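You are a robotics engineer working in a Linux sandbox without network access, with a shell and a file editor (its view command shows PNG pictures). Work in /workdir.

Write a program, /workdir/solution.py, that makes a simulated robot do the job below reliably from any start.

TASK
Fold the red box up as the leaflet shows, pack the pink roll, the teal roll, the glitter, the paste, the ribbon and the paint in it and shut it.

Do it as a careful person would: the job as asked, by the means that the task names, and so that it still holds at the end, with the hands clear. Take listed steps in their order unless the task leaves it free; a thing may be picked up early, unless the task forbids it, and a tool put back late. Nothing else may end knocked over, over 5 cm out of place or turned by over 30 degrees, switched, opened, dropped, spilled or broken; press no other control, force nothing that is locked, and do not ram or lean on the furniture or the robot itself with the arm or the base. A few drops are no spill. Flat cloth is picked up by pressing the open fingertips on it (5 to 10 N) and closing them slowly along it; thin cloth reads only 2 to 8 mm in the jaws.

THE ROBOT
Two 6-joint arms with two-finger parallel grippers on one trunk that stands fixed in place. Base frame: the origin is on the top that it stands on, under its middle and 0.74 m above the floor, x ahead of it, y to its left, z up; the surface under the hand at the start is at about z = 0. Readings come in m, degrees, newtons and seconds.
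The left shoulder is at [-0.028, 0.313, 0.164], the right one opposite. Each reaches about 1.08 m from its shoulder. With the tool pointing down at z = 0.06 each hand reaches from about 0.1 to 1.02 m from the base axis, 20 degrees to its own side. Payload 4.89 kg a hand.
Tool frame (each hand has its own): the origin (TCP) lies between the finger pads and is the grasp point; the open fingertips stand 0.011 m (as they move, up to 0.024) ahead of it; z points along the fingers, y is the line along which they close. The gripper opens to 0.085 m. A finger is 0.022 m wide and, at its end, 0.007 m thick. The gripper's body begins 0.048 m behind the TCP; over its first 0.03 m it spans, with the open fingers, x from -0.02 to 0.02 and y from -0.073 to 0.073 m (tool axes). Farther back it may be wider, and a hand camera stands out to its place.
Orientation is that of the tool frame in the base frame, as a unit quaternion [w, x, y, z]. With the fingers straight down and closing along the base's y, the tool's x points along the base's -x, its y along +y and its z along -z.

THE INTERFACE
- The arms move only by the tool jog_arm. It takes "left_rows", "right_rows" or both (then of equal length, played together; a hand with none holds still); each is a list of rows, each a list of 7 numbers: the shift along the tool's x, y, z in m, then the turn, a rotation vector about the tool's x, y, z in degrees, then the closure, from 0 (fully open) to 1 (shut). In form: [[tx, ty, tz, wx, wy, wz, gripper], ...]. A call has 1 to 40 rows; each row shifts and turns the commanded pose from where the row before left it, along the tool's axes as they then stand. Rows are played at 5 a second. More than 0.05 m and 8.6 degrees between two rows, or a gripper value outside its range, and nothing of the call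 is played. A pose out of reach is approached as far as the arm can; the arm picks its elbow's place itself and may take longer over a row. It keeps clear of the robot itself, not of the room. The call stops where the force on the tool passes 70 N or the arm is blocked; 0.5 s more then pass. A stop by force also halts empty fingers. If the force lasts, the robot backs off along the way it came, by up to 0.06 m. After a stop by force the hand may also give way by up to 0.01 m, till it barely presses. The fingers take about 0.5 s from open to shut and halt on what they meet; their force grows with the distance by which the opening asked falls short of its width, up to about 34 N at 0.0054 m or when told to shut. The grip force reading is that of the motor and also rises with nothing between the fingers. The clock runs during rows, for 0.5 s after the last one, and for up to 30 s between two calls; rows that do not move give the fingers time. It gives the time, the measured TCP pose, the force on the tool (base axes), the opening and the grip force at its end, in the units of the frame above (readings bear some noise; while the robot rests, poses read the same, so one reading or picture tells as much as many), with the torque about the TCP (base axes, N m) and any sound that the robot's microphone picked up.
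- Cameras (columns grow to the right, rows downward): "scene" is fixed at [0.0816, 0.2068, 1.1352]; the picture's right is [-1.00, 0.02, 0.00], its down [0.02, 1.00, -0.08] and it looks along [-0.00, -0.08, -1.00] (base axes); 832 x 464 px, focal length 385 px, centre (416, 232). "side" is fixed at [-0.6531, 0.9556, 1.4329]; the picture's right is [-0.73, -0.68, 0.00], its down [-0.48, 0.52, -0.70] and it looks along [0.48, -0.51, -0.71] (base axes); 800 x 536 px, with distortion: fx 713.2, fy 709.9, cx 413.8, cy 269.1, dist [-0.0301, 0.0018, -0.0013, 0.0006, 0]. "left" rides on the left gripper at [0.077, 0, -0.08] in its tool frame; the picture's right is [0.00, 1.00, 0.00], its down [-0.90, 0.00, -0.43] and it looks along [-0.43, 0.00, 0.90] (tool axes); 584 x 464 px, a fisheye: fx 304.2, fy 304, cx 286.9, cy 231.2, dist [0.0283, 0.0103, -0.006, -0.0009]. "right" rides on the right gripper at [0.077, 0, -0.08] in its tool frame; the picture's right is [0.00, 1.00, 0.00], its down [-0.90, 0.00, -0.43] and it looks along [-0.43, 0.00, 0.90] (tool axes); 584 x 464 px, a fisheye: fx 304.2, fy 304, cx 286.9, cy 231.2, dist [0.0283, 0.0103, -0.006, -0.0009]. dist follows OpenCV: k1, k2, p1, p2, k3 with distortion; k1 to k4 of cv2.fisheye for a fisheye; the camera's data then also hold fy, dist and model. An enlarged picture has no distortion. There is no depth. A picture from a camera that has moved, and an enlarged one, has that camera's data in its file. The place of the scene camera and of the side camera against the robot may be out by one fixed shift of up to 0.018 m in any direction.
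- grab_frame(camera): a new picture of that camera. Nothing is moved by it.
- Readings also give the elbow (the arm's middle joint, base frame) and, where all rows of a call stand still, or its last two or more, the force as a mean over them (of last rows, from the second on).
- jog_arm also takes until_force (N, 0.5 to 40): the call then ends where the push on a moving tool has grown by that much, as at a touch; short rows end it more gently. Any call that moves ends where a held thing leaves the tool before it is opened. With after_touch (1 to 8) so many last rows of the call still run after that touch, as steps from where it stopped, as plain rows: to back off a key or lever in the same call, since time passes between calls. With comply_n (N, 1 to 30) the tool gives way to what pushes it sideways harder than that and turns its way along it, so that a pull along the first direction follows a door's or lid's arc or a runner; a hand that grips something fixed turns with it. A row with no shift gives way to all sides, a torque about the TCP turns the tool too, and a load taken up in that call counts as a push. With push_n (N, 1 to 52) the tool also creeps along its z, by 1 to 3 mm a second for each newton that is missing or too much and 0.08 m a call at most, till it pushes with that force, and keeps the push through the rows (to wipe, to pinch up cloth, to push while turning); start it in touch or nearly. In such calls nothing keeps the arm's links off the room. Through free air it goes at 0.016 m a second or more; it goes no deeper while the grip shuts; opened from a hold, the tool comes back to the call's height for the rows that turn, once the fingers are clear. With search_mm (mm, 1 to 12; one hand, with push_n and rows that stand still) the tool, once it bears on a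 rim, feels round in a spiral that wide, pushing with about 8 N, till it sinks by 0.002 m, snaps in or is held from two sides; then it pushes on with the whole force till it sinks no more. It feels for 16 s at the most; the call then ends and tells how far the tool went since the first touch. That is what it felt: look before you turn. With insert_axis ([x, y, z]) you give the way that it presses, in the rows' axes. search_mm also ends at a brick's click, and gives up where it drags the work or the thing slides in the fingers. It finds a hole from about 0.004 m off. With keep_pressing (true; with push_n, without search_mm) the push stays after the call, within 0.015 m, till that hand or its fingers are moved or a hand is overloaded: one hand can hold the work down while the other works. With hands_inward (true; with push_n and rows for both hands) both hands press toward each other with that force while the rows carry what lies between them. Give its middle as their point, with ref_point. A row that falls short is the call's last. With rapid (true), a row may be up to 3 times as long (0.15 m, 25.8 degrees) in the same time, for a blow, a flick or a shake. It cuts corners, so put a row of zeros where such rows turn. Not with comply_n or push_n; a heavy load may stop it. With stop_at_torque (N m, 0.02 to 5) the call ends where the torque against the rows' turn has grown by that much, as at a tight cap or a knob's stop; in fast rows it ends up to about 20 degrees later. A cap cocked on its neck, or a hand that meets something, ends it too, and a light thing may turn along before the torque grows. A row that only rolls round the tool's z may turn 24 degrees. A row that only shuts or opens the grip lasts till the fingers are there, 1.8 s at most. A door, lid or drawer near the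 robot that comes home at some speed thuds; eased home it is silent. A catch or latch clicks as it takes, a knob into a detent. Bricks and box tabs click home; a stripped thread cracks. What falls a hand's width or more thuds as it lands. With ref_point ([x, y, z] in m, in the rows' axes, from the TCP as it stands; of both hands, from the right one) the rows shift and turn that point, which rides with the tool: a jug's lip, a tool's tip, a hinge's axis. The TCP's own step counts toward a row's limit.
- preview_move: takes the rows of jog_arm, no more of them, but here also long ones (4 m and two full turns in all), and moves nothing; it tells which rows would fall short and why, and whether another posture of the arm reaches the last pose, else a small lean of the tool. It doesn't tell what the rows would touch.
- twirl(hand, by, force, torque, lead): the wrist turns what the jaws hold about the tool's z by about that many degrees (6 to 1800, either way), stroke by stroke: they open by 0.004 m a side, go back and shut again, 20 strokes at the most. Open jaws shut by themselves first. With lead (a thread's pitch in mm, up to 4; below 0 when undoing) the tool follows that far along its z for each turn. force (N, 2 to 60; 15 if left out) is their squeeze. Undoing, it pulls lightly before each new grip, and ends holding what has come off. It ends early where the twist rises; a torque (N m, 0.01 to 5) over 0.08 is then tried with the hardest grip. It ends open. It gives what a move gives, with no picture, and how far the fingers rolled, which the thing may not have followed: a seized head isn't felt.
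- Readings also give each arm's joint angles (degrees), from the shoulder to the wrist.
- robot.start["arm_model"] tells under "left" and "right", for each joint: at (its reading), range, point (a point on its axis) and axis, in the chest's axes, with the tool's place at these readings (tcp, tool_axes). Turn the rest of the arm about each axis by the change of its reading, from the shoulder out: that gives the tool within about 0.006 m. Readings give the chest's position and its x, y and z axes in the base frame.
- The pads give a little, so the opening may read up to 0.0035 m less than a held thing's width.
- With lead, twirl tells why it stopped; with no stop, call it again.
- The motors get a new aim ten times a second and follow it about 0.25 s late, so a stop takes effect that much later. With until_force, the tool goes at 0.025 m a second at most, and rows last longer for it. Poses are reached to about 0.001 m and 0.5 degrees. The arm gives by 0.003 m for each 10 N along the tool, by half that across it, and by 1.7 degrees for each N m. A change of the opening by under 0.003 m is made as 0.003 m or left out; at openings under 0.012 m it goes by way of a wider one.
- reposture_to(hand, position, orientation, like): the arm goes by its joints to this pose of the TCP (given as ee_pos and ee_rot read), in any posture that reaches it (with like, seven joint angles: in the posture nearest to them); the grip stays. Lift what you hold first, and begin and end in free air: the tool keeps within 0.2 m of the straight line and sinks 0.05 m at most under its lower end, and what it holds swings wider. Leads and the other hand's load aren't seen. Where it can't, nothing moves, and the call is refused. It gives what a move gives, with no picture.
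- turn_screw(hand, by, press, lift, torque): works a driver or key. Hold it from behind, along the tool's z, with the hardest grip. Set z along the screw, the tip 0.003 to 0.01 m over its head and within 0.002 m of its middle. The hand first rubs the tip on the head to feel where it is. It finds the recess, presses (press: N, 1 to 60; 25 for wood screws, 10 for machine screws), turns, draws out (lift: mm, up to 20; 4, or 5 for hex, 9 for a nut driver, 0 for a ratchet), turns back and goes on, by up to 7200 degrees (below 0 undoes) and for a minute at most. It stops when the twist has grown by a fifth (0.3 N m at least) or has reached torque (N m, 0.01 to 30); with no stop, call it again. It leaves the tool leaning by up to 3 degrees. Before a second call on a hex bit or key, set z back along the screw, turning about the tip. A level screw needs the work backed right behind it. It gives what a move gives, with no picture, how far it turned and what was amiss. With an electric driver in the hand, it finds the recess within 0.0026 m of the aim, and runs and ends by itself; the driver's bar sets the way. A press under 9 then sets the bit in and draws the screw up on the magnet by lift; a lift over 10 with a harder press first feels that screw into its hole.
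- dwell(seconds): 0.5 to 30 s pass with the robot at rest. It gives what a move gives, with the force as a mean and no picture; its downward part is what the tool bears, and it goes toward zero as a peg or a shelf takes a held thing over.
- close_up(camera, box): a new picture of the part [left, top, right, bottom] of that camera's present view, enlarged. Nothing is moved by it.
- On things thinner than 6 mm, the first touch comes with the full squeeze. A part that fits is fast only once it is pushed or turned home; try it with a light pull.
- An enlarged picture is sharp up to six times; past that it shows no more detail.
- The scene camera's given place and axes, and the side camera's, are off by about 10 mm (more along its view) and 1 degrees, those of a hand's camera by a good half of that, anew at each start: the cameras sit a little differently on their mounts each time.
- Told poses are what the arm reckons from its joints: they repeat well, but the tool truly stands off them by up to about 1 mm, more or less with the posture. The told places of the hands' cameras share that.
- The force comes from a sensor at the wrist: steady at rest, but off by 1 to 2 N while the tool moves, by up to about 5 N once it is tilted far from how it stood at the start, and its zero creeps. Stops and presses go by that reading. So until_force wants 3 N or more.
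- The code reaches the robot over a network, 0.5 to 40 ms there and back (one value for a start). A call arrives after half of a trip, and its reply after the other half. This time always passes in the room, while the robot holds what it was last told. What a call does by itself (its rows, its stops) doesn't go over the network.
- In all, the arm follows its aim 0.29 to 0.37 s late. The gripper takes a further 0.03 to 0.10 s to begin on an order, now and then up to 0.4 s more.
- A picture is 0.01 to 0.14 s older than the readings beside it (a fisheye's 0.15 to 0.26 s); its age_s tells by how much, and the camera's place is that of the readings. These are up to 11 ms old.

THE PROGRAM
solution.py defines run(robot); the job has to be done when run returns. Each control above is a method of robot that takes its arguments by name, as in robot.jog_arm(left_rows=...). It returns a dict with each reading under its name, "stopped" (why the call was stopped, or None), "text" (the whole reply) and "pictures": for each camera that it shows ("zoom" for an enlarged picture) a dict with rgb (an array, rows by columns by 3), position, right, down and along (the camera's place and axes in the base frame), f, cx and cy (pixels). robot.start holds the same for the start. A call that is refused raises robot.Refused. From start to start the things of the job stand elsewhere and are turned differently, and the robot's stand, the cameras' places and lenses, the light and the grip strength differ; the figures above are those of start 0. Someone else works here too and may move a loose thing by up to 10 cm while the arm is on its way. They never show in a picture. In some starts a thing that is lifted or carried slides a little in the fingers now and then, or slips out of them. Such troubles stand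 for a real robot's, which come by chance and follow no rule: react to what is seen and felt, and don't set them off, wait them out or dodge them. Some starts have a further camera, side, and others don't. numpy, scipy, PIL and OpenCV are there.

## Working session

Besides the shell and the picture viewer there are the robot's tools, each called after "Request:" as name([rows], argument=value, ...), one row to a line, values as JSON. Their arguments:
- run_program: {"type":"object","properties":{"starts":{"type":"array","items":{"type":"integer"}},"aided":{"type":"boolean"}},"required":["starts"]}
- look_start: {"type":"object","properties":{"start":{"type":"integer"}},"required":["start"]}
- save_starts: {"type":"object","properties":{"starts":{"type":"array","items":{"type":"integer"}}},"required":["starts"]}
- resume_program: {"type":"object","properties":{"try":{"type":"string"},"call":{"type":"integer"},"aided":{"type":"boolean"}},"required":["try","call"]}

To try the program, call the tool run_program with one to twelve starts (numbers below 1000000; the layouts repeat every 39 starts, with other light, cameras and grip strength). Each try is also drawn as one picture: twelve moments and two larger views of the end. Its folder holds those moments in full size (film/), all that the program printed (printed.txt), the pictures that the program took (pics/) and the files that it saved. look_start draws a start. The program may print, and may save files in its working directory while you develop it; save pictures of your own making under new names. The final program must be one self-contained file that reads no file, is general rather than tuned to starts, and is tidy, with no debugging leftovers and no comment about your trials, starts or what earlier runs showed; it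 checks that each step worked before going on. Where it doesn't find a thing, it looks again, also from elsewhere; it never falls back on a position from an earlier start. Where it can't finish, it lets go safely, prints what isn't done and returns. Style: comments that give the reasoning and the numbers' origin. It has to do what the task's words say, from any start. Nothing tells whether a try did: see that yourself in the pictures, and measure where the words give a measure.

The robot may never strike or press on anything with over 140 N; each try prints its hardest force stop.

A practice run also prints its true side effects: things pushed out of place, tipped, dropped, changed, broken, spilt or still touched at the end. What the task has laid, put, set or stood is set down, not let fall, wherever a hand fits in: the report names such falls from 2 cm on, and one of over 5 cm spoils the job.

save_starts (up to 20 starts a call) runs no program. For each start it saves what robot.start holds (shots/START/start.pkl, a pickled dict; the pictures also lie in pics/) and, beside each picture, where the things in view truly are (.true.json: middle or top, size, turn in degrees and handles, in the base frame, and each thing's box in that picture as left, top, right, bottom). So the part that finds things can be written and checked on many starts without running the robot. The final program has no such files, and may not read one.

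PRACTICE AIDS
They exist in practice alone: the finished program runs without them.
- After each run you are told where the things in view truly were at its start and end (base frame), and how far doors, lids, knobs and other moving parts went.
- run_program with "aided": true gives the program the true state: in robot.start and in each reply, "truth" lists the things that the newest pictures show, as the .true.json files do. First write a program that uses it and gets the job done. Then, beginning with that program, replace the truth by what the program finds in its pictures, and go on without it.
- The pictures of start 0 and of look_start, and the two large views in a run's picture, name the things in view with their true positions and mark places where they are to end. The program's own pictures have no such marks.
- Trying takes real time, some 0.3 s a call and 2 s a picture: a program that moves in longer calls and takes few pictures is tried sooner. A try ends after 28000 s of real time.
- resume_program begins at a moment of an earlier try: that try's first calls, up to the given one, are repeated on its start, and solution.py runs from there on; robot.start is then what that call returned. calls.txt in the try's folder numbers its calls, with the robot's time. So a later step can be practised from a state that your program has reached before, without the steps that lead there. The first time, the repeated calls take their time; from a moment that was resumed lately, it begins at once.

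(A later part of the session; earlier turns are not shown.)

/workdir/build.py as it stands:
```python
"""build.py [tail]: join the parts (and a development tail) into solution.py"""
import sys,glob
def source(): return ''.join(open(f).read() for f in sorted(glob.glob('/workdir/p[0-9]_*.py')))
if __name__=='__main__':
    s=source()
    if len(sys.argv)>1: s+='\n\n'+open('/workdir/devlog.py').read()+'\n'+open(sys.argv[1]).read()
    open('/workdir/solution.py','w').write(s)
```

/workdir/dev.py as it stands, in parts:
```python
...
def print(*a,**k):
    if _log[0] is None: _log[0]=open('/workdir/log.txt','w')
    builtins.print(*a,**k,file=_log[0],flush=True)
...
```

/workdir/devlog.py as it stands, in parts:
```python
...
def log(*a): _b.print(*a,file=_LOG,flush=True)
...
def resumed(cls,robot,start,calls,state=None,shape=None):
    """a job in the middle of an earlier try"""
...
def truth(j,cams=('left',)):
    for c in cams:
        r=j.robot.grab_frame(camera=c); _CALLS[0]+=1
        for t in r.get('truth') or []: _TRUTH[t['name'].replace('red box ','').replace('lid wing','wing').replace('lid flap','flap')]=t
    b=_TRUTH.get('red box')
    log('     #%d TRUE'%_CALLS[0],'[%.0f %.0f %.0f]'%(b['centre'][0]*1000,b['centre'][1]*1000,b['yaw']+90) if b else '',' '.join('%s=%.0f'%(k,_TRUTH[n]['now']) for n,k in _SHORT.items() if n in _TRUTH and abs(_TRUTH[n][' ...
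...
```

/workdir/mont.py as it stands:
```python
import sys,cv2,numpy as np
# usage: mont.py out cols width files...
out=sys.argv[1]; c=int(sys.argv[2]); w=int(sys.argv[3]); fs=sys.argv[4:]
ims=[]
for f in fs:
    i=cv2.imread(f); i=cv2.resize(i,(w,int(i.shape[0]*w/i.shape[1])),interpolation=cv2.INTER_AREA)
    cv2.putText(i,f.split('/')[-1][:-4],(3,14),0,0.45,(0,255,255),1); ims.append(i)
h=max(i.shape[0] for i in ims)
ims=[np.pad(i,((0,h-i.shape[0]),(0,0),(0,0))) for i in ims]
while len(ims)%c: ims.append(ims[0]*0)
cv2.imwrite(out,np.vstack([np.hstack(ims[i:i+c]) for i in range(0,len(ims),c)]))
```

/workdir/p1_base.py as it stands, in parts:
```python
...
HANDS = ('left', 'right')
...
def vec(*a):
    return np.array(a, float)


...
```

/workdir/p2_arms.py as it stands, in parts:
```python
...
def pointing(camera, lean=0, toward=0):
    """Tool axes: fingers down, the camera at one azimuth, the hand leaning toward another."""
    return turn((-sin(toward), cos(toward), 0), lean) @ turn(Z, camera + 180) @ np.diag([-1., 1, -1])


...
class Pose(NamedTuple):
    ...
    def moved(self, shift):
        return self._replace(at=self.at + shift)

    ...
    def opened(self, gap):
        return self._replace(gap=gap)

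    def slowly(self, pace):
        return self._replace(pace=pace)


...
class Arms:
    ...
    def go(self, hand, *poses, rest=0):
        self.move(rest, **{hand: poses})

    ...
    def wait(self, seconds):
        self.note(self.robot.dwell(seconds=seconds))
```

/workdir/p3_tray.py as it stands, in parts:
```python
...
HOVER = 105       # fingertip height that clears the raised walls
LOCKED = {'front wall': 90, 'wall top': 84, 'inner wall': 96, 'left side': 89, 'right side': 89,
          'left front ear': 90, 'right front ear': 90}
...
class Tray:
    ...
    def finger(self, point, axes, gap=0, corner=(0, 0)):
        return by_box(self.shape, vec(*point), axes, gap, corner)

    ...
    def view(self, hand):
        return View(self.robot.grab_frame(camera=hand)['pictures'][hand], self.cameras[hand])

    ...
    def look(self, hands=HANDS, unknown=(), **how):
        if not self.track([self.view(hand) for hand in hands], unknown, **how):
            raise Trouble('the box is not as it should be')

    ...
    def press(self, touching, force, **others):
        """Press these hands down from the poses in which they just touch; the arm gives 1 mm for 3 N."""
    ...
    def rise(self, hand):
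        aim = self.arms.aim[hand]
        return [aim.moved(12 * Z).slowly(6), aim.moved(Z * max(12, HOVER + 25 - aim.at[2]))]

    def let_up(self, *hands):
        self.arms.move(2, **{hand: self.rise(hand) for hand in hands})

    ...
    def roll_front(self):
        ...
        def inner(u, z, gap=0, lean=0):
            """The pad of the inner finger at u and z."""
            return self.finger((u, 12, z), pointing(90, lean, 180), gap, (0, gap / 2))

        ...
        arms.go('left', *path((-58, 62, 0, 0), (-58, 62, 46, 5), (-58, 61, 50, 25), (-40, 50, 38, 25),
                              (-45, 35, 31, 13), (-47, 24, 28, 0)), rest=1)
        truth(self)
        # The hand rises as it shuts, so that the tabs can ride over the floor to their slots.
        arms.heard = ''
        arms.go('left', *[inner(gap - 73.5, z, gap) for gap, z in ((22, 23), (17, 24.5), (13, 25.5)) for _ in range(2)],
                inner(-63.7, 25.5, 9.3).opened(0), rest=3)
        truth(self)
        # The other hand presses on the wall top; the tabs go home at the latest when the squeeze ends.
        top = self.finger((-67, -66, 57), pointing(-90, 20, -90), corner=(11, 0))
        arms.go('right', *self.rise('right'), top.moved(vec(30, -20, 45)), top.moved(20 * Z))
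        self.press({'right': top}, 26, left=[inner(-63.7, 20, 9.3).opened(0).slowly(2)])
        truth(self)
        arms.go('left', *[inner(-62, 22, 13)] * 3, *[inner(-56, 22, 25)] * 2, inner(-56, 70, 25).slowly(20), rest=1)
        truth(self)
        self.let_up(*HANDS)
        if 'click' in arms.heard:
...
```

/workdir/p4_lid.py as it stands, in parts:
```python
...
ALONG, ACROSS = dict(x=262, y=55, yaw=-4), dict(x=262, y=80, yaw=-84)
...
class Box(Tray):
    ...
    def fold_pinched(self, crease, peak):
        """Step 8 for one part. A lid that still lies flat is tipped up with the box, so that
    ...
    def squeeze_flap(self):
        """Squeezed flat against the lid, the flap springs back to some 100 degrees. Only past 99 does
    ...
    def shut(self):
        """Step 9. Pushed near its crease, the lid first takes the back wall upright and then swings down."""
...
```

Request:
resume_program(try="041_start35", call=152, aided=true)

```text
start 35: the program ran to its end; ended at 295 s after 13 calls; force stops 0; side effects: none; picture: runs/042_start35/film.png
truly, at the start (base frame, m): red box middle [0.16, 0.096, 0.002], turned -93.0 degrees; roll middle [0.047, -0.147, 0.017], turned -88.0 degrees; red box inside top [0.162, 0.096, 0.003], turned -93.0 degrees; roll middle [0.049, -0.223, 0.017], turned -88.0 degrees; glitter middle [0.119, -0.145, 0.018], turned -88.0 degrees; paste middle [0.121, -0.221, 0.018], turned -88.0 degrees; ribbon middle [0.191, -0.142, 0.017], turned -88.0 degrees; paint middle [0.193, -0.218, 0.017], turned -88.0 degrees; red box right lid wing middle [0.347, -0.015, 0.002], turned to 0.0 degrees (shut 90.0, open 0.0); red box lid flap middle [0.436, 0.082, 0.002], turned to 0.0 degrees (shut 90.0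, open 0.0); red box lid middle [0.349, 0.086, 0.002], turned to 0.0 degrees (shut 90.0, open 0.0); red box right back ear middle [0.251, -0.021, 0.002], turned to 0.0 degrees (shut 90.0, open 0.0); red box back wall middle [0.257, 0.091, 0.002], turned to -0.0 degrees (shut 90.0, open 0.0); red box left lid wing middle [0.358, 0.187, 0.002], turned to 0.0 degrees (shut 90.0, open 0.0); red box right side middle [0.154, -0.016, 0.002], turned to -0.0 degrees (shut 90.0, open 0.0); red box left back ear middle [0.263, 0.203, 0.002], turned to 0.0 degrees (shut 90.0, open 0.0)
truly, at the end (base frame, m): red box middle [0.271, 0.051, 0.002], turned -98.0 degrees; roll middle [0.047, -0.147, 0.017], turned -88.0 degrees; red box inside top [0.273, 0.051, 0.003], turned -98.0 degrees; roll middle [0.049, -0.223, 0.017], turned -88.0 degrees; glitter middle [0.119, -0.145, 0.018], turned -88.0 degrees; paste middle [0.121, -0.221, 0.018], turned -88.0 degrees; ribbon middle [0.191, -0.142, 0.017], turned -88.0 degrees; paint middle [0.193, -0.218, 0.017], turned -88.0 degrees; red box wall top middle [0.203, 0.061, 0.053], turned to 79.9 degrees (shut 90.0, open 0.0); red box inner wall middle [0.207, 0.06, 0.029], turned to 99.1 degrees (shut 90.0, open 0.0); red box right front ear middle [0.195, 0.003, 0.028], turned to 89.6 degrees (shut 90.0, open 0.0); red box front wall middle [0.2, 0.061, 0.027], turned to 89.5 degrees (shut 90.0, open 0.0); red box left front ear middle [0.211, 0.118, 0.028], turned to 89.6 degrees (shut 90.0, open 0.0); red box right side middle [0.259, -0.035, 0.027], turned to 88.8 degrees (shut 90.0, open 0.0); red box left side middle [0.283, 0.137, 0.027], turned to 88.8 degrees (shut 90.0, open 0.0); red box right back ear middle [0.335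, -0.017, 0.028], turned to 81.7 degrees (shut 90.0, open 0.0)
truly, parts that move: red box right lid wing turns from 90 (shut) to 0 (open) degrees: 0 at the start, 0 to 0 on the way, 0 at the end; red box lid flap turns from 90 (shut) to 0 (open) degrees: 0 at the start, 0 to 0 on the way, 0 at the end; red box lid turns from 90 (shut) to 0 (open) degrees: 0 at the start, 0 to 0 on the way, 0 at the end; red box right back ear turns from 90 (shut) to 0 (open) degrees: 0 at the start, 0 to 81.7 on the way, 81.7 at the end; red box back wall turns from 90 (shut) to 0 (open) degrees: -0 at the start, -0 to 0.2 on the way, 0.2 at the end; red box left lid wing turns from 90 (shut) to 0 (open) degrees: 0 at the start, 0 to 0 on the way, 0 at the end; red box right side turns from 90 (shut) to 0 (open) degrees: -0 at the start, -0 to 88.9 on the way, 88.8 at the end; red box left back ear turns from 90 (shut) to 0 (open) degrees: 0 at the start, 0 to 82.2 on the way, 82.2 at the end
```

```bash
cd /workdir; d=$(ls -d runs/* | tail -1); echo $d; cut -c1-190 $d/log.txt
```

```text
runs/042_start35
#153 286s press:632 l(-68.5 11.9 24.3) F(-1.3 2.1 9.8) w9.3 | r(-65.9 -55.3 59.5) F(-1.3 -3.5 20.7) w0.0  
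#154 287s press:639 l(-68.4 11.9 23.9) F(-1.3 1.3 7.9) w9.3 | r(-65.8 -55.3 59.1) F(-0.7 -5.0 29.7) w0.0  
     #155 TRUE [271 51 -8] Ls=89 Rs=89 Rb=82 Rf=90 Lf=90 F=90 T=65 I=115
#156 289s run:1054 l(-68.7 12.0 23.4) F(0.3 -0.1 -0.4) w9.6 | r(-65.1 -55.2 57.7) F(-0.2 -4.4 25.5) w0.0 heard: click, click 
5.8
     #157 TRUE [271 51 -8] Ls=89 Rs=89 Rb=82 Rf=90 Lf=90 F=90 T=80 I=101
#158 291s run:1054 l(-68.5 11.9 23.5) F(1.1 -0.4 -0.1) w10.4 | r(-64.9 -55.1 57.7) F(0.3 -4.1 25.1) w0.0  
0.1
     #159 TRUE [271 51 -8] Ls=89 Rs=89 Rb=82 Rf=90 Lf=90 F=90 T=80 I=99
#160 292s run:1054 l(-68.5 11.9 23.6) F(0.4 -0.5 -0.1) w13.3 | r(-64.9 -55.0 57.7) F(0.4 -3.9 25.5) w0.0  
0.1
     #161 TRUE [271 51 -8] Ls=89 Rs=89 Rb=82 Rf=90 Lf=90 F=90 T=80 I=99
#162 293s run:1054 l(-68.5 11.9 24.1) F(0.5 -0.5 -0.2) w25.2 | r(-64.9 -54.9 57.7) F(0.2 -3.8 25.4) w0.0  
0.0
     #163 TRUE [271 51 -8] Ls=89 Rs=89 Rb=82 Rf=90 Lf=90 F=90 T=80 I=99
#164 295s run:1055 l(-68.5 11.9 106.5) F(0.2 -0.5 -0.7) w25.2 | r(-66.3 -55.3 108.0) F(0.4 -0.0 -1.2) w0.0  
     #165 TRUE [271 51 -8] Ls=89 Rs=89 Rb=82 Rf=90 Lf=90 F=90 T=80 I=99
```

```bash
cd /workdir
python3 - <<'EOF'
s=open('p3_tray.py').read()
i=s.index("        # The other hand presses on the wall top")
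s=s[:i]+'''        # The other hand presses on the wall top. The tabs go home once the squeeze is eased to some 6 N,
        # which still keeps them over their slots.
        top = self.finger((-67, -66, 57), pointing(-90, 20, -90), corner=(11, 0))
        arms.go('right', *self.rise('right'), top.moved(vec(30, -20, 45)), top.moved(20 * Z))
        self.press({'right': top}, 36, left=[inner(-63.7, 21, 9.3).opened(0).slowly(2)])
        truth(self)
        arms.go('left', arms.aim['left'].opened(6.5), rest=2)
        if 'click' not in arms.heard:
            arms.go('right', arms.aim['right'].moved(-4 * Z).slowly(2), rest=2)
        arms.go('left', *[inner(-56, 24, 25)] * 2, inner(-56, 70, 25).slowly(20))
        self.let_up(*HANDS)
        if 'click' in arms.heard:
            self.shape.update(LOCKED)
        self.look(unknown={'front wall': range(90, 30, -6)})
'''
s=s.replace("'wall top': 84, 'inner wall': 96","'wall top': 81, 'inner wall': 99")
open('p3_tray.py','w').write(s)
EOF
cat > t3.py <<'EOF'
def run(robot):
    j=resumed(Box,robot,35,165,'041_start35/state_144.pkl',LOCKED); j.look()
    try:
        j.fold_pinched('right wing',150); j.fold_pinched('left wing',150); j.fold_pinched('flap',125); j.squeeze_flap(); j.shut()
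    except Trouble as t:
        log('TROUBLE',t); print('TROUBLE',t); j.view('left'); j.view('right')
EOF
python3 build.py t3.py
```

```text
(no output)
```

Request:
resume_program(try="042_start35", call=165, aided=true)

```text
start 35: the program ran to its end; ended at 457 s after 80 calls; force stops 0; side effects: kit box lid is still touched; picture: runs/043_start35/film.png
truly, at the start (base frame, m): red box middle [0.16, 0.096, 0.002], turned -93.0 degrees; roll middle [0.047, -0.147, 0.017], turned -88.0 degrees; red box inside top [0.162, 0.096, 0.003], turned -93.0 degrees; roll middle [0.049, -0.223, 0.017], turned -88.0 degrees; glitter middle [0.119, -0.145, 0.018], turned -88.0 degrees; paste middle [0.121, -0.221, 0.018], turned -88.0 degrees; ribbon middle [0.191, -0.142, 0.017], turned -88.0 degrees; paint middle [0.193, -0.218, 0.017], turned -88.0 degrees; red box right lid wing middle [0.347, -0.015, 0.002], turned to 0.0 degrees (shut 90.0, open 0.0); red box lid flap middle [0.436, 0.082, 0.002], turned to 0.0 degrees (shut 90.0, open 0.0); red box lid middle [0.349, 0.086, 0.002], turned to 0.0 degrees (shut 90.0, open 0.0); red box right back ear middle [0.251, -0.021, 0.002], turned to 0.0 degrees (shut 90.0, open 0.0); red box back wall middle [0.257, 0.091, 0.002], turned to -0.0 degrees (shut 90.0, open 0.0); red box left lid wing middle [0.358, 0.187, 0.002], turned to 0.0 degrees (shut 90.0, open 0.0); red box right side middle [0.154, -0.016, 0.002], turned to -0.0 degrees (shut 90.0, open 0.0); red box left back ear middle [0.263, 0.203, 0.002], turned to 0.0 degrees (shut 90.0, open 0.0)
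truly, at the end (base frame, m): red box middle [0.27, 0.047, 0.002], turned -96.0 degrees; roll middle [0.047, -0.147, 0.017], turned -88.0 degrees; red box inside top [0.272, 0.047, 0.003], turned -96.0 degrees; roll middle [0.049, -0.223, 0.017], turned -88.0 degrees; glitter middle [0.119, -0.145, 0.018], turned -88.0 degrees; paste middle [0.121, -0.221, 0.018], turned -88.0 degrees; ribbon middle [0.191, -0.142, 0.017], turned -88.0 degrees; paint middle [0.193, -0.218, 0.017], turned -88.0 degrees; red box lid flap middle [0.225, 0.052, 0.099], turned to 100.5 degrees (shut 90.0, open 0.0); red box right lid wing middle [0.269, -0.036, 0.071], turned to 87.2 degrees (shut 90.0, open 0.0); red box wall top middle [0.202, 0.054, 0.053], turned to 75.8 degrees (shut 90.0, open 0.0); red box lid middle [0.289, 0.045, 0.086], turned to 66.1 degrees (shut 90.0, open 0.0); red box right side middle [0.262, -0.039, 0.027], turned to 89.2 degrees (shut 90.0, open 0.0); red box inner wall middle [0.206, 0.054, 0.029], turned to 103.2 degrees (shut 90.0, open 0.0); red box front wall middle [0.199, 0.054, 0.027], turned to 89.6 degrees (shut 90.0, open 0.0); red box left lid wing middle [0.285, 0.129, 0.071], turned to 87.2 degrees (shut 90.0, open 0.0)
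truly, parts that move: red box right lid wing turns from 90 (shut) to 0 (open) degrees: 0 at the start, -0.1 to 147 on the way, 87.2 at the end; red box lid flap turns from 90 (shut) to 0 (open) degrees: 0 at the start, -15.8 to 172 on the way, 100.5 at the end; red box lid turns from 90 (shut) to 0 (open) degrees: 0 at the start, 0 to 89.1 on the way, 66.1 at the end; red box right back ear turns from 90 (shut) to 0 (open) degrees: 0 at the start, 0 to 90.1 on the way, 89.5 at the end; red box back wall turns from 90 (shut) to 0 (open) degrees: -0 at the start, -1.9 to 87 on the way, 87 at the end; red box left lid wing turns from 90 (shut) to 0 (open) degrees: 0 at the start, 0 to 146.1 on the way, 87.2 at the end; red box right side turns from 90 (shut) to 0 (open) degrees: -0 at the start, -0 to 89.2 on the way, 89.2 at the end; red box left back ear turns from 90 (shut) to 0 (open) degrees: 0 at the start, 0 to 83.9 on the way, 83.6 at the end
```

```bash
cd /workdir; d=$(ls -d runs/* | tail -1); echo $d; cut -c1-230 $d/log.txt
```

```text
runs/043_start35
  #167 LOOK run:1051 ok 248 0.00 267.2 54.2 -8.0 [271 51 -8] Ls=89[89] Rs=88[89] Rb=80[82] Lb=80[82] Rf=90[90] Lf=90 F=95[90] T=81[80] I=99[99]
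#168 299s take:857 l(-68.4 0.3 109.0) F(0.7 -0.3 -0.1) w30.4 | r(224.6 -286.7 127.0) F(-0.4 0.8 -0.9) w29.9  
  #169 LOOK take:858 ok 159 0.00 268.4 52.5 -7.9 [271 51 -8] Ls=87[89] Rs=86[89] Rb=80[82] Lb=80[82] Rf=90 Lf=90 F=93[90] T=81[80] I=99[99]
#170 302s take:860 l(-67.8 -0.2 18.2) F(0.7 -0.7 -0.2) w9.6 | r(222.5 -285.7 127.0) F(-0.5 0.6 -0.5) w29.9  
#171 304s carry:889 l(-83.4 -3.9 18.7) F(1.0 0.0 -0.5) w9.6 | r(222.5 -285.7 127.0) F(-0.4 0.8 -0.8) w29.9  
#172 310s fold_pinched:902 l(-76.7 -0.2 18.6) F(1.1 0.1 -0.5) w9.6 | r(225.2 -146.4 147.9) F(1.9 -0.4 1.9) w29.9  
  #174 LOOK fold_pinched:903 ok 88 0.04 265.2 52.0 -3.7 [255 55 -4] Ls=89[89] Rs=89[89] Rb=80 Lb=80[82] Rf=90 Lf=90[90] F=87[90] T=81[79] I=99[101] B=-3
#175 313s fold_pinched:904 l(-80.1 3.0 18.6) F(0.7 0.2 -0.5) w9.6 | r(196.2 -110.6 125.6) F(2.7 -1.1 2.0) w2.9  
#176 315s fold_pinched:906 l(-72.2 3.5 20.3) F(-2.8 0.1 -0.5) w9.6 | r(209.5 -110.6 68.4) F(4.2 -1.5 1.7) w3.2  
#177 318s fold_pinched:907 l(-71.8 2.8 19.4) F(-1.6 1.0 -2.3) w9.6 | r(72.6 -110.4 155.6) F(2.9 -0.9 1.6) w3.5  
#178 321s fold_pinched:908 l(-71.7 2.8 19.5) F(-1.3 0.4 -1.9) w9.6 | r(72.7 -110.5 155.7) F(2.2 -0.7 2.4) w3.2  
#179 323s fold_pinched:909 l(-71.6 2.8 19.7) F(-0.8 -0.1 -1.4) w9.6 | r(159.0 -110.7 127.3) F(1.4 -0.8 1.7) w3.2  
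#180 328s fold_pinched:910 l(-71.6 2.6 19.7) F(-0.3 0.1 -1.0) w9.6 | r(163.3 -58.0 125.0) F(0.9 -0.2 1.2) w3.2  
#181 332s fold_pinched:911 l(-71.6 2.6 19.8) F(-0.7 0.3 -1.2) w9.6 | r(163.3 -57.9 124.8) F(1.0 -0.0 1.2) w3.2  
#182 335s fold_pinched:912 l(-71.4 2.5 19.8) F(0.2 -1.0 -1.0) w9.6 | r(160.0 -83.4 130.3) F(0.6 0.5 -0.3) w2.9  
#183 337s fold_pinched:914 l(-71.4 2.6 19.8) F(0.2 -0.5 -0.9) w9.6 | r(159.9 -84.8 171.9) F(-0.2 0.6 -0.7) w15.9  
  #185 LOOK fold_pinched:915 ok 115 0.01 264.4 54.0 -3.6 [263 54 -4] Ls=85[89] Rs=87[89] Rb=80 Lb=80 Rf=90[90] Lf=90[90] F=88[90] T=81[78] I=99[102] B=38 Rw=84[85]
#186 344s fold_pinched:896 l(-70.5 0.7 19.8) F(0.0 -0.3 -1.1) w9.6 | r(204.6 -302.6 127.9) F(0.2 0.6 -0.5) w29.9  
#187 348s carry:889 l(-14.7 95.2 19.8) F(-0.3 -0.6 -0.5) w9.6 | r(204.6 -302.5 127.9) F(0.2 0.7 -0.6) w29.9  
#188 353s fold_pinched:902 l(-70.2 1.0 19.7) F(0.2 -0.1 0.0) w9.3 | r(219.9 146.1 118.6) F(1.8 1.0 1.3) w29.9  
  #190 LOOK fold_pinched:903 ok 153 0.04 261.9 86.4 -83.9 [262 82 -84] Ls=89[89] Rs=87[89] Rb=80 Lb=80[84] Rf=90[90] Lf=90[90] F=95[90] T=81[78] I=99[102] B=37 Rw=83
#191 357s fold_pinched:904 l(-64.0 0.6 19.8) F(-0.4 -0.7 0.2) w9.3 | r(194.1 110.5 93.1) F(2.4 1.1 1.8) w3.2  
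#192 362s fold_pinched:910 l(-64.4 0.6 20.3) F(-0.7 -1.6 0.9) w9.6 | r(163.3 58.5 124.8) F(0.3 2.2 -1.1) w3.2  
#193 366s fold_pinched:911 l(-64.6 0.9 20.1) F(-1.0 -0.8 1.1) w9.6 | r(163.3 58.5 124.7) F(0.4 2.3 -1.0) w3.2  
#194 369s fold_pinched:912 l(-64.6 0.9 19.6) F(-0.9 0.4 -0.3) w9.6 | r(159.1 83.2 129.9) F(0.7 -1.1 -0.9) w2.9  
#195 371s fold_pinched:914 l(-64.2 0.8 19.6) F(0.3 0.5 -0.3) w9.6 | r(159.1 84.7 171.7) F(-0.7 -0.2 -1.3) w15.9  
  #197 LOOK fold_pinched:915 ok 170 0.00 260.1 83.9 -84.0 [262 82 -84] Ls=86[89] Rs=89[89] Rb=80 Lb=80 Rf=90 Lf=90[90] F=91[90] T=81[78] I=99[102] B=36 Fl=0[-4] Rw=83 Lw=90[84]
#198 378s fold_pinched:902 l(-66.5 2.7 19.6) F(0.1 0.2 0.1) w9.6 | r(268.3 -2.3 144.6) F(1.2 0.9 2.1) w29.9  
  #200 LOOK fold_pinched:903 ok 98 0.04 264.0 87.2 -84.0 [262 82 -84] Ls=91[89] Rs=86[89] Rb=80 Lb=80 Rf=90 Lf=90[90] F=95[90] T=81[78] I=99[102] B=36 Lid=0[3] Fl=0[-4] Rw=79 Lw=86
#201 382s fold_pinched:904 l(-63.7 -1.6 19.6) F(0.6 0.5 -0.7) w9.6 | r(240.4 -39.6 124.4) F(1.3 1.1 2.2) w3.2  
#202 386s fold_pinched:910 l(-64.4 -2.2 19.4) F(-4.1 0.2 0.5) w9.6 | r(190.2 -39.2 128.8) F(7.0 2.4 9.2) w3.2  
#203 391s fold_pinched:911 l(-64.6 -2.3 19.4) F(-5.5 0.1 0.4) w9.6 | r(190.0 -39.6 128.5) F(6.3 1.4 8.3) w3.2  
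#204 393s fold_pinched:912 l(-63.3 -2.1 19.4) F(-1.9 0.4 -0.5) w9.6 | r(190.0 -40.0 154.8) F(1.1 -0.6 2.3) w3.2  
#205 396s fold_pinched:914 l(-63.1 -2.0 19.4) F(0.6 -0.1 -0.2) w9.6 | r(177.0 -8.5 179.2) F(0.1 -0.4 1.0) w15.9  
  #207 LOOK fold_pinched:915 ok 101 0.01 263.8 84.7 -83.9 [262 82 -84] Ls=88[89] Rs=87[89] Rb=80 Lb=80 Rf=90[90] Lf=90[90] F=92[90] T=81[78] I=99[102] B=36 Lid=0[6] Fl=72[68] Rw=78 Lw=84
#208 402s squeeze_flap:930 l(-65.6 -1.4 19.4) F(0.2 0.1 -0.3) w9.6 | r(244.8 2.3 150.1) F(1.1 1.4 0.2) w44.7  
  #210 LOOK squeeze_flap:931 ok 161 0.02 266.3 91.5 -83.7 [262 82 -84] Ls=90[89] Rs=81[89] Rb=80 Lb=80 Rf=90[90] Lf=90[90] F=100[90] T=81[78] I=99[102] B=38 Lid=0[6] Fl=67[68] Rw=78 Lw=84
#211 407s squeeze_flap:932 l(-59.8 -4.8 19.3) F(-3.4 0.1 -0.3) w9.6 | r(187.9 0.9 97.7) F(5.4 1.8 4.1) w8.4  
#212 412s squeeze_flap:934 l(-59.9 -4.8 19.3) F(-3.3 0.1 -0.1) w9.3 | r(187.8 0.7 97.6) F(5.2 1.4 3.9) w8.4  
#213 415s squeeze_flap:935 l(-59.5 -4.2 19.4) F(0.1 0.2 -0.4) w9.6 | r(232.2 3.0 151.4) F(-0.4 0.8 -0.1) w46.7  
  #215 LOOK squeeze_flap:936 ok 107 0.02 266.4 91.9 -83.9 [262 82 -84] Ls=90[89] Rs=79[89] Rb=80 Lb=80 Rf=90[90] Lf=90[90] F=100[90] T=81[77] I=99[103] B=37 Lid=0[5] Fl=104[101] Rw=77 Lw=84
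#216 422s shut:942 l(-59.0 -4.4 19.5) F(0.4 0.2 -0.3) w9.3 | r(369.8 145.1 127.8) F(-0.8 -0.7 -0.6) w29.9  
#217 425s carry:889 l(30.1 -67.2 19.5) F(-0.2 0.4 -0.5) w9.3 | r(369.9 145.0 127.8) F(-0.7 -0.8 -0.6) w29.9  
#218 428s let_go:867 l(-59.3 -4.3 120.6) F(-0.1 -0.1 0.1) w24.4 | r(209.6 -301.5 127.8) F(-0.7 0.8 -0.4) w29.9  
#219 432s shut:961 l(-78.0 29.4 113.5) F(0.2 0.0 0.2) w0.0 | r(201.5 -154.3 76.4) F(1.4 -1.1 1.1) w0.0  
  #221 LOOK shut:962 ok 184 0.02 266.4 55.5 -4.0 [271 49 -4] Ls=89[89] Rs=81 Rb=80[84] Lb=80 Rf=90[90] Lf=90 F=89[90] T=81[76] I=99[103] B=36 Lid=0[5] Fl=104[101] Rw=80[85] Lw=84
#222 435s press:632 l(-77.4 29.6 50.6) F(-2.0 2.9 11.1) w0.0 | r(167.7 -63.4 38.7) F(1.5 -1.0 1.0) w0.0  
#223 437s press:639 l(-76.8 29.5 50.4) F(-3.2 4.6 19.3) w0.0 | r(167.7 -63.4 38.8) F(1.5 -1.2 0.9) w0.0  
#224 440s shut:965 l(-77.0 29.4 50.4) F(-3.5 4.1 19.5) w0.0 | r(83.0 -63.1 90.4) F(2.4 -1.3 0.2) w0.0  
#225 442s shut:967 l(-77.7 29.1 50.3) F(-5.7 3.7 19.1) w0.0 | r(48.8 -53.6 104.0) F(5.1 -1.1 1.1) w0.0  
  #226 SEE right Rs=89 Rb=90 F=90 T=76 I=103 Lid=34 Fl=101 Rw=85
  #227 SEE left Rs=89 Rb=90 F=90 T=76 I=103 Lid=34 Fl=101 Rw=85
#228 444s shut:967 l(-76.7 29.0 50.6) F(-2.4 3.0 18.7) w0.0 | r(23.0 -52.8 96.7) F(4.0 -1.5 2.3) w0.0  
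  #229 SEE right Rs=89 Rb=90 F=90 T=76 I=103 Lid=58 Fl=101 Rw=87
  #230 SEE left Rs=89 Rb=90 F=90 T=76 I=103 Lid=58 Fl=101 Rw=87
#231 446s shut:967 l(-76.3 29.0 50.6) F(-1.5 3.0 18.8) w0.0 | r(9.1 -53.2 85.8) F(2.3 -0.2 2.4) w0.0  
  #232 SEE right Rs=89 Rb=90 F=90 T=76 I=103 Lid=71 Fl=101 Rw=87
  #233 SEE left Rs=89 Rb=90 F=90 T=76 I=103 Lid=71 Fl=101 Rw=87
#234 447s shut:967 l(-76.4 28.9 50.6) F(-2.0 2.8 18.8) w0.0 | r(-0.5 -52.9 72.0) F(2.7 0.1 2.7) w0.0  
  #235 SEE right Rs=89 Rb=90 F=90 T=76 I=103 Lid=83 Fl=101 Rw=88
  #236 SEE left Rs=89 Rb=90 F=90 T=76 I=103 Lid=83 Fl=101 Rw=88
#237 449s shut:967 l(-76.5 28.9 50.6) F(-1.9 2.6 18.8) w0.0 | r(-16.1 -60.3 64.2) F(1.6 -0.1 2.5) w0.0  
  #238 SEE right Rs=89 Rb=90 F=90 T=76 I=103 Lid=89 Fl=100 Rw=88
  #239 SEE left Rs=89 Rb=90 F=90 T=76 I=103 Lid=89 Fl=100 Rw=88
#240 454s shut:969 l(-76.3 28.8 50.6) F(-1.7 2.1 18.8) w0.0 | r(-16.2 -60.4 64.1) F(1.4 -0.9 2.0) w0.0  
#241 455s shut:970 l(-76.3 28.8 50.6) F(-1.6 1.8 18.8) w0.0 | r(-16.6 -59.8 78.9) F(0.8 -0.8 0.8) w0.0  
  #242 SEE right Rs=89 Rb=90 F=90 T=76 I=103 Lid=83 Fl=100 Rw=88
#243 457s shut:972 l(-78.2 29.6 107.0) F(0.7 0.0 0.1) w0.0 | r(-16.3 -60.2 119.5) F(0.7 -1.0 1.0) w0.0  
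  #245 LOOK shut:974 ok 147 0.01 271.6 49.7 -5.4 [270 47 -6] Ls=88 Rs=85[89] Rb=90 Lb=90 Rf=90 Lf=90 F=85[90] T=81[76] I=99[103] B=89 Lid=62[66] Fl=104[100] Rw=91[87] Lw=84[87]
```

```bash
cd /workdir; ls runs/043_start35/pics | grep png | tail -16 | tr '\n' ' '; ls runs/043_start35/film; python3 mont.py /tmp/m.png 3 1750 $(ls runs/043_start35/pics/*.png | tail -9)
```

```text
258_right.png 264_left.png 265_right.png 270_right.png 271_left.png 273_right.png 274_left.png 276_right.png 277_left.png 279_right.png 280_left.png 282_right.png 283_left.png 287_right.png 289_left.png 290_right.png 00_279s.png
01_293s.png
02_310s.png
03_328s.png
04_348s.png
05_366s.png
06_366s.png
07_386s.png
08_407s.png
09_432s.png
10_455s.png
11_457s.png
```

View /tmp/m.png

```text
read_image /tmp/m.png failed: ret.returncode=1, ret.stderr=b'convert: the picture is 5250x4170 pixels; each side may be at most 4096\n'
```

View /workdir/runs/043_start35/film.png

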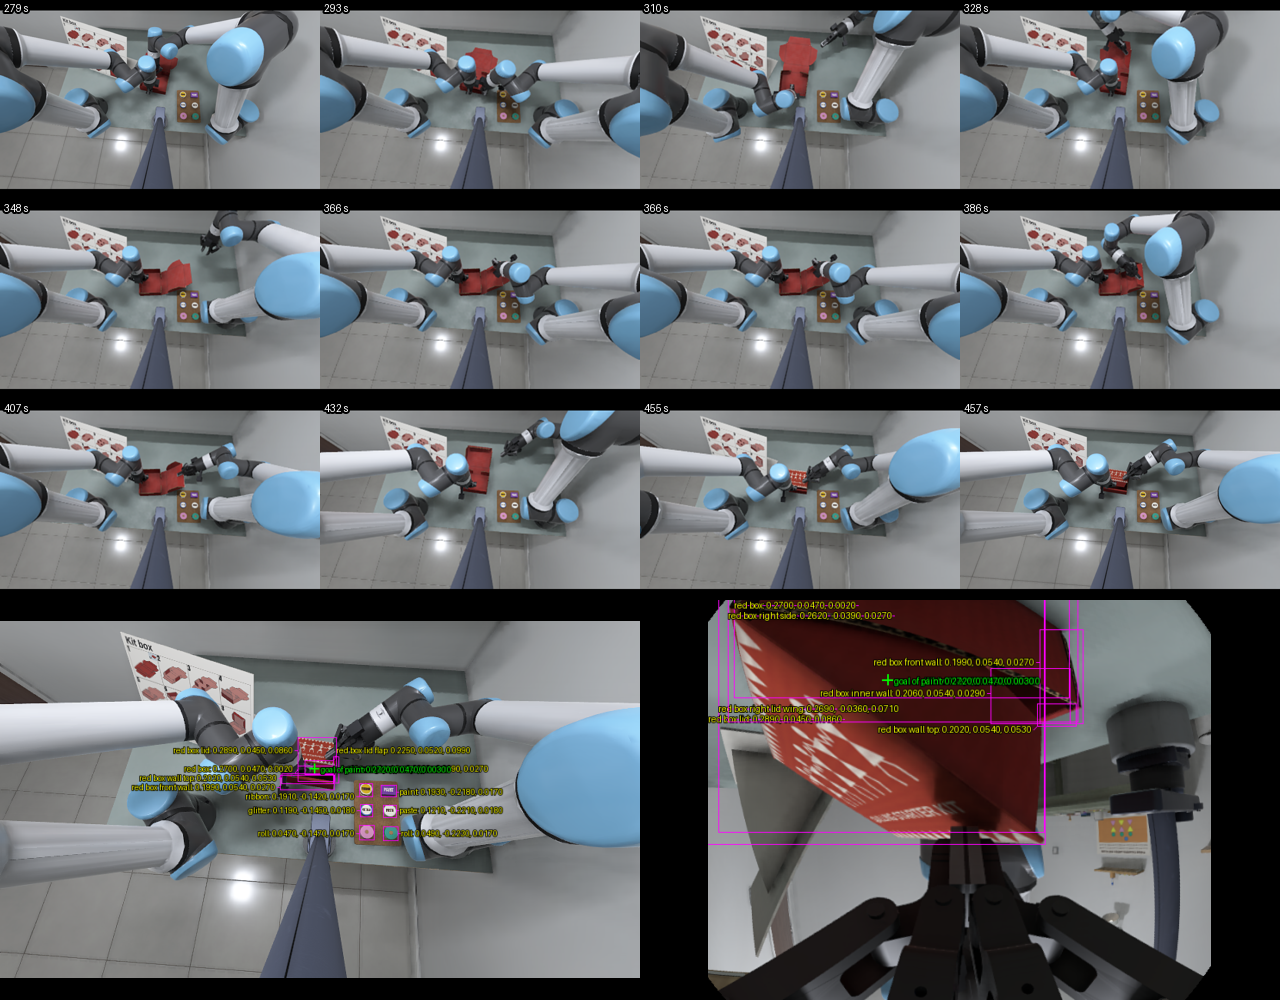

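```bash
cd /workdir; p=runs/043_start35/pics; python3 mont.py /tmp/m.png 3 560 $p/276_right.png $p/279_right.png $p/282_right.png $p/277_left.png $p/280_left.png $p/283_left.png
```

```text
(no output)
```

View /tmp/m.png

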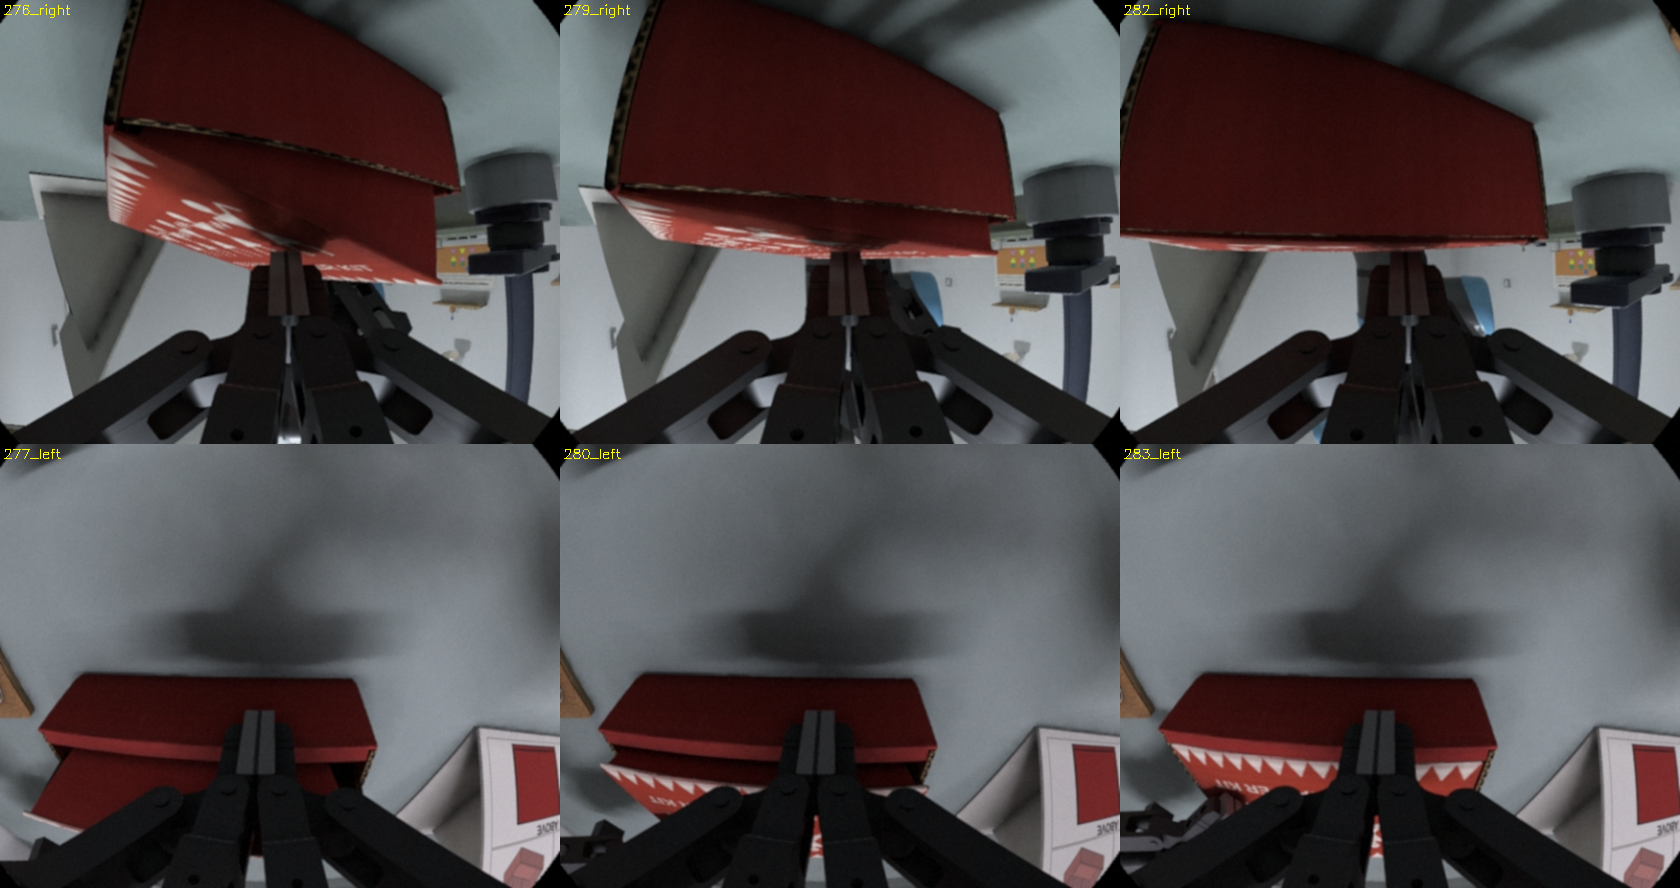

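```bash
cd /workdir
cat > t3.py <<'EOF'
def run(robot):
    j=resumed(Box,robot,35,240,'043_start35/state_221.pkl'); arms=j.arms
    arms.aim['left']=arms.aim['left'].moved(-6*Z)
    for k in range(5):
        arms.go('right',arms.aim['right'].moved(-3*Z).slowly(1.5),rest=2); truth(j,['right'])
    arms.wait(3)
    for k in range(3):
        arms.go('right',arms.aim['right'].moved(12*Z).slowly(4),rest=2); truth(j,['right'])
EOF
python3 build.py t3.py
```

```text
(no output)
```

Request:
resume_program(try="043_start35", call=240, aided=true)

```text
start 35: the program ran to its end; ended at 470 s after 17 calls; force stops 0; side effects: kit box front is still touched; kit box roll is still touched; kit box lid is still touched; picture: runs/044_start35/film.png
truly, at the start (base frame, m): red box middle [0.16, 0.096, 0.002], turned -93.0 degrees; roll middle [0.047, -0.147, 0.017], turned -88.0 degrees; red box inside top [0.162, 0.096, 0.003], turned -93.0 degrees; roll middle [0.049, -0.223, 0.017], turned -88.0 degrees; glitter middle [0.119, -0.145, 0.018], turned -88.0 degrees; paste middle [0.121, -0.221, 0.018], turned -88.0 degrees; ribbon middle [0.191, -0.142, 0.017], turned -88.0 degrees; paint middle [0.193, -0.218, 0.017], turned -88.0 degrees; red box right lid wing middle [0.347, -0.015, 0.002], turned to 0.0 degrees (shut 90.0, open 0.0); red box lid flap middle [0.436, 0.082, 0.002], turned to 0.0 degrees (shut 90.0, open 0.0); red box lid middle [0.349, 0.086, 0.002], turned to 0.0 degrees (shut 90.0, open 0.0); red box right back ear middle [0.251, -0.021, 0.002], turned to 0.0 degrees (shut 90.0, open 0.0); red box back wall middle [0.257, 0.091, 0.002], turned to -0.0 degrees (shut 90.0, open 0.0); red box left lid wing middle [0.358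, 0.187, 0.002], turned to 0.0 degrees (shut 90.0, open 0.0); red box right side middle [0.154, -0.016, 0.002], turned to -0.0 degrees (shut 90.0, open 0.0); red box left back ear middle [0.263, 0.203, 0.002], turned to 0.0 degrees (shut 90.0, open 0.0)
truly, at the end (base frame, m): red box middle [0.272, 0.048, 0.002], turned -95.0 degrees; roll middle [0.047, -0.147, 0.017], turned -88.0 degrees; red box inside top [0.273, 0.047, 0.003], turned -95.0 degrees; roll middle [0.049, -0.223, 0.017], turned -88.0 degrees; glitter middle [0.119, -0.145, 0.018], turned -88.0 degrees; paste middle [0.121, -0.221, 0.018], turned -88.0 degrees; ribbon middle [0.191, -0.142, 0.017], turned -88.0 degrees; paint middle [0.193, -0.218, 0.017], turned -88.0 degrees; red box wall top middle [0.204, 0.053, 0.053], turned to 75.8 degrees (shut 90.0, open 0.0); red box lid flap middle [0.216, 0.052, 0.06], turned to 100.5 degrees (shut 90.0, open 0.0); red box right lid wing middle [0.267, -0.035, 0.049], turned to 87.8 degrees (shut 90.0, open 0.0); red box front wall middle [0.2, 0.054, 0.027], turned to 89.8 degrees (shut 90.0, open 0.0); red box inner wall middle [0.207, 0.053, 0.029], turned to 103.2 degrees (shut 90.0, open 0.0); red box right side middle [0.264, -0.039, 0.027], turned to 89.6 degrees (shut 90.0, open 0.0); red box lid middle [0.281, 0.047, 0.067], turned to 81.2 degrees (shut 90.0, open 0.0); red box left lid wing middle [0.281, 0.13, 0.049], turned to 87.8 degrees (shut 90.0, open 0.0)
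truly, parts that move: red box right lid wing turns from 90 (shut) to 0 (open) degrees: 0 at the start, -0.1 to 147 on the way, 87.8 at the end; red box lid flap turns from 90 (shut) to 0 (open) degrees: 0 at the start, -15.8 to 172 on the way, 100.5 at the end; red box lid turns from 90 (shut) to 0 (open) degrees: 0 at the start, -1 to 93 on the way, 81.2 at the end; red box right back ear turns from 90 (shut) to 0 (open) degrees: 0 at the start, 0 to 90.1 on the way, 89.4 at the end; red box back wall turns from 90 (shut) to 0 (open) degrees: -0 at the start, -1.9 to 87 on the way, 87 at the end; red box left lid wing turns from 90 (shut) to 0 (open) degrees: 0 at the start, 0 to 146.1 on the way, 87.8 at the end; red box right side turns from 90 (shut) to 0 (open) degrees: -0 at the start, -0 to 89.6 on the way, 89.6 at the end; red box left back ear turns from 90 (shut) to 0 (open) degrees: 0 at the start, 0 to 83.9 on the way, 83.6 at the end
```

```bash
cd /workdir; d=$(ls -d runs/* | tail -1); echo $d; cut -c1-230 $d/log.txt
```

```text
runs/044_start35
#241 455s run:1054 l(-76.5 28.6 50.6) F(-1.4 1.9 18.8) w0.0 | r(-16.2 -60.3 61.2) F(0.8 -1.5 2.5) w0.0  
     #242 TRUE [271 48 -5] Rs=89 Rb=90 F=90 T=76 I=103 Lid=91 Fl=100 Rw=88
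#243 457s run:1054 l(-76.5 28.6 50.6) F(-1.6 2.0 18.7) w0.0 | r(-16.1 -60.3 58.6) F(1.0 -0.6 2.9) w0.0  
     #244 TRUE [271 48 -5] Rs=90 Rb=90 F=90 T=76 I=103 Lid=93 Fl=100 Rw=88
#245 458s run:1054 l(-76.5 28.5 50.6) F(-1.5 2.0 18.8) w0.0 | r(-15.8 -60.2 57.7) F(-0.8 -2.6 11.4) w0.0  
     #246 TRUE [271 48 -5] Rs=90 Rb=90 F=90 T=76 I=103 Lid=93 Fl=100 Rw=88
#247 460s run:1054 l(-76.5 28.4 50.6) F(-1.6 1.6 18.5) w0.0 | r(-15.9 -60.3 57.5) F(-0.4 -3.0 22.8) w0.0  
     #248 TRUE [271 48 -5] Rs=90 Rb=90 F=90 T=76 I=103 Lid=93 Fl=101 Rw=88
#249 461s run:1054 l(-76.5 28.4 50.6) F(-1.5 1.7 18.5) w0.0 | r(-15.6 -60.4 57.4) F(-3.0 -4.3 34.7) w0.0  
     #250 TRUE [271 48 -5] Rs=90 Rb=90 F=90 T=76 I=103 Lid=93 Fl=102 Rw=88
#251 465s run:1055 l(-76.4 28.5 50.6) F(-1.6 1.8 18.6) w0.0 | r(-15.3 -60.4 57.2) F(-2.1 -3.7 33.8) w0.0  
#252 466s run:1057 l(-76.5 28.5 50.6) F(-1.2 2.0 18.8) w0.0 | r(-16.6 -60.3 60.6) F(1.1 -0.9 1.5) w0.0  
     #253 TRUE [272 48 -5] Rs=90 Rb=90 F=90 T=76 I=103 Lid=92 Fl=100 Rw=88
#254 468s run:1057 l(-76.5 28.4 50.6) F(-1.7 1.9 18.6) w0.0 | r(-16.7 -59.8 72.6) F(0.9 -0.6 1.2) w0.0  
     #255 TRUE [272 48 -5] Rs=90 Rb=89 F=90 T=76 I=103 Lid=87 Fl=100 Rw=88
#256 470s run:1057 l(-76.5 28.4 50.6) F(-1.3 1.7 18.6) w0.0 | r(-16.9 -60.0 84.5) F(1.1 -1.5 0.8) w0.0  
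     #257 TRUE [272 48 -5] Rs=90 F=90 T=76 I=103 Lid=81 Fl=100 Rw=88 Lw=88
```

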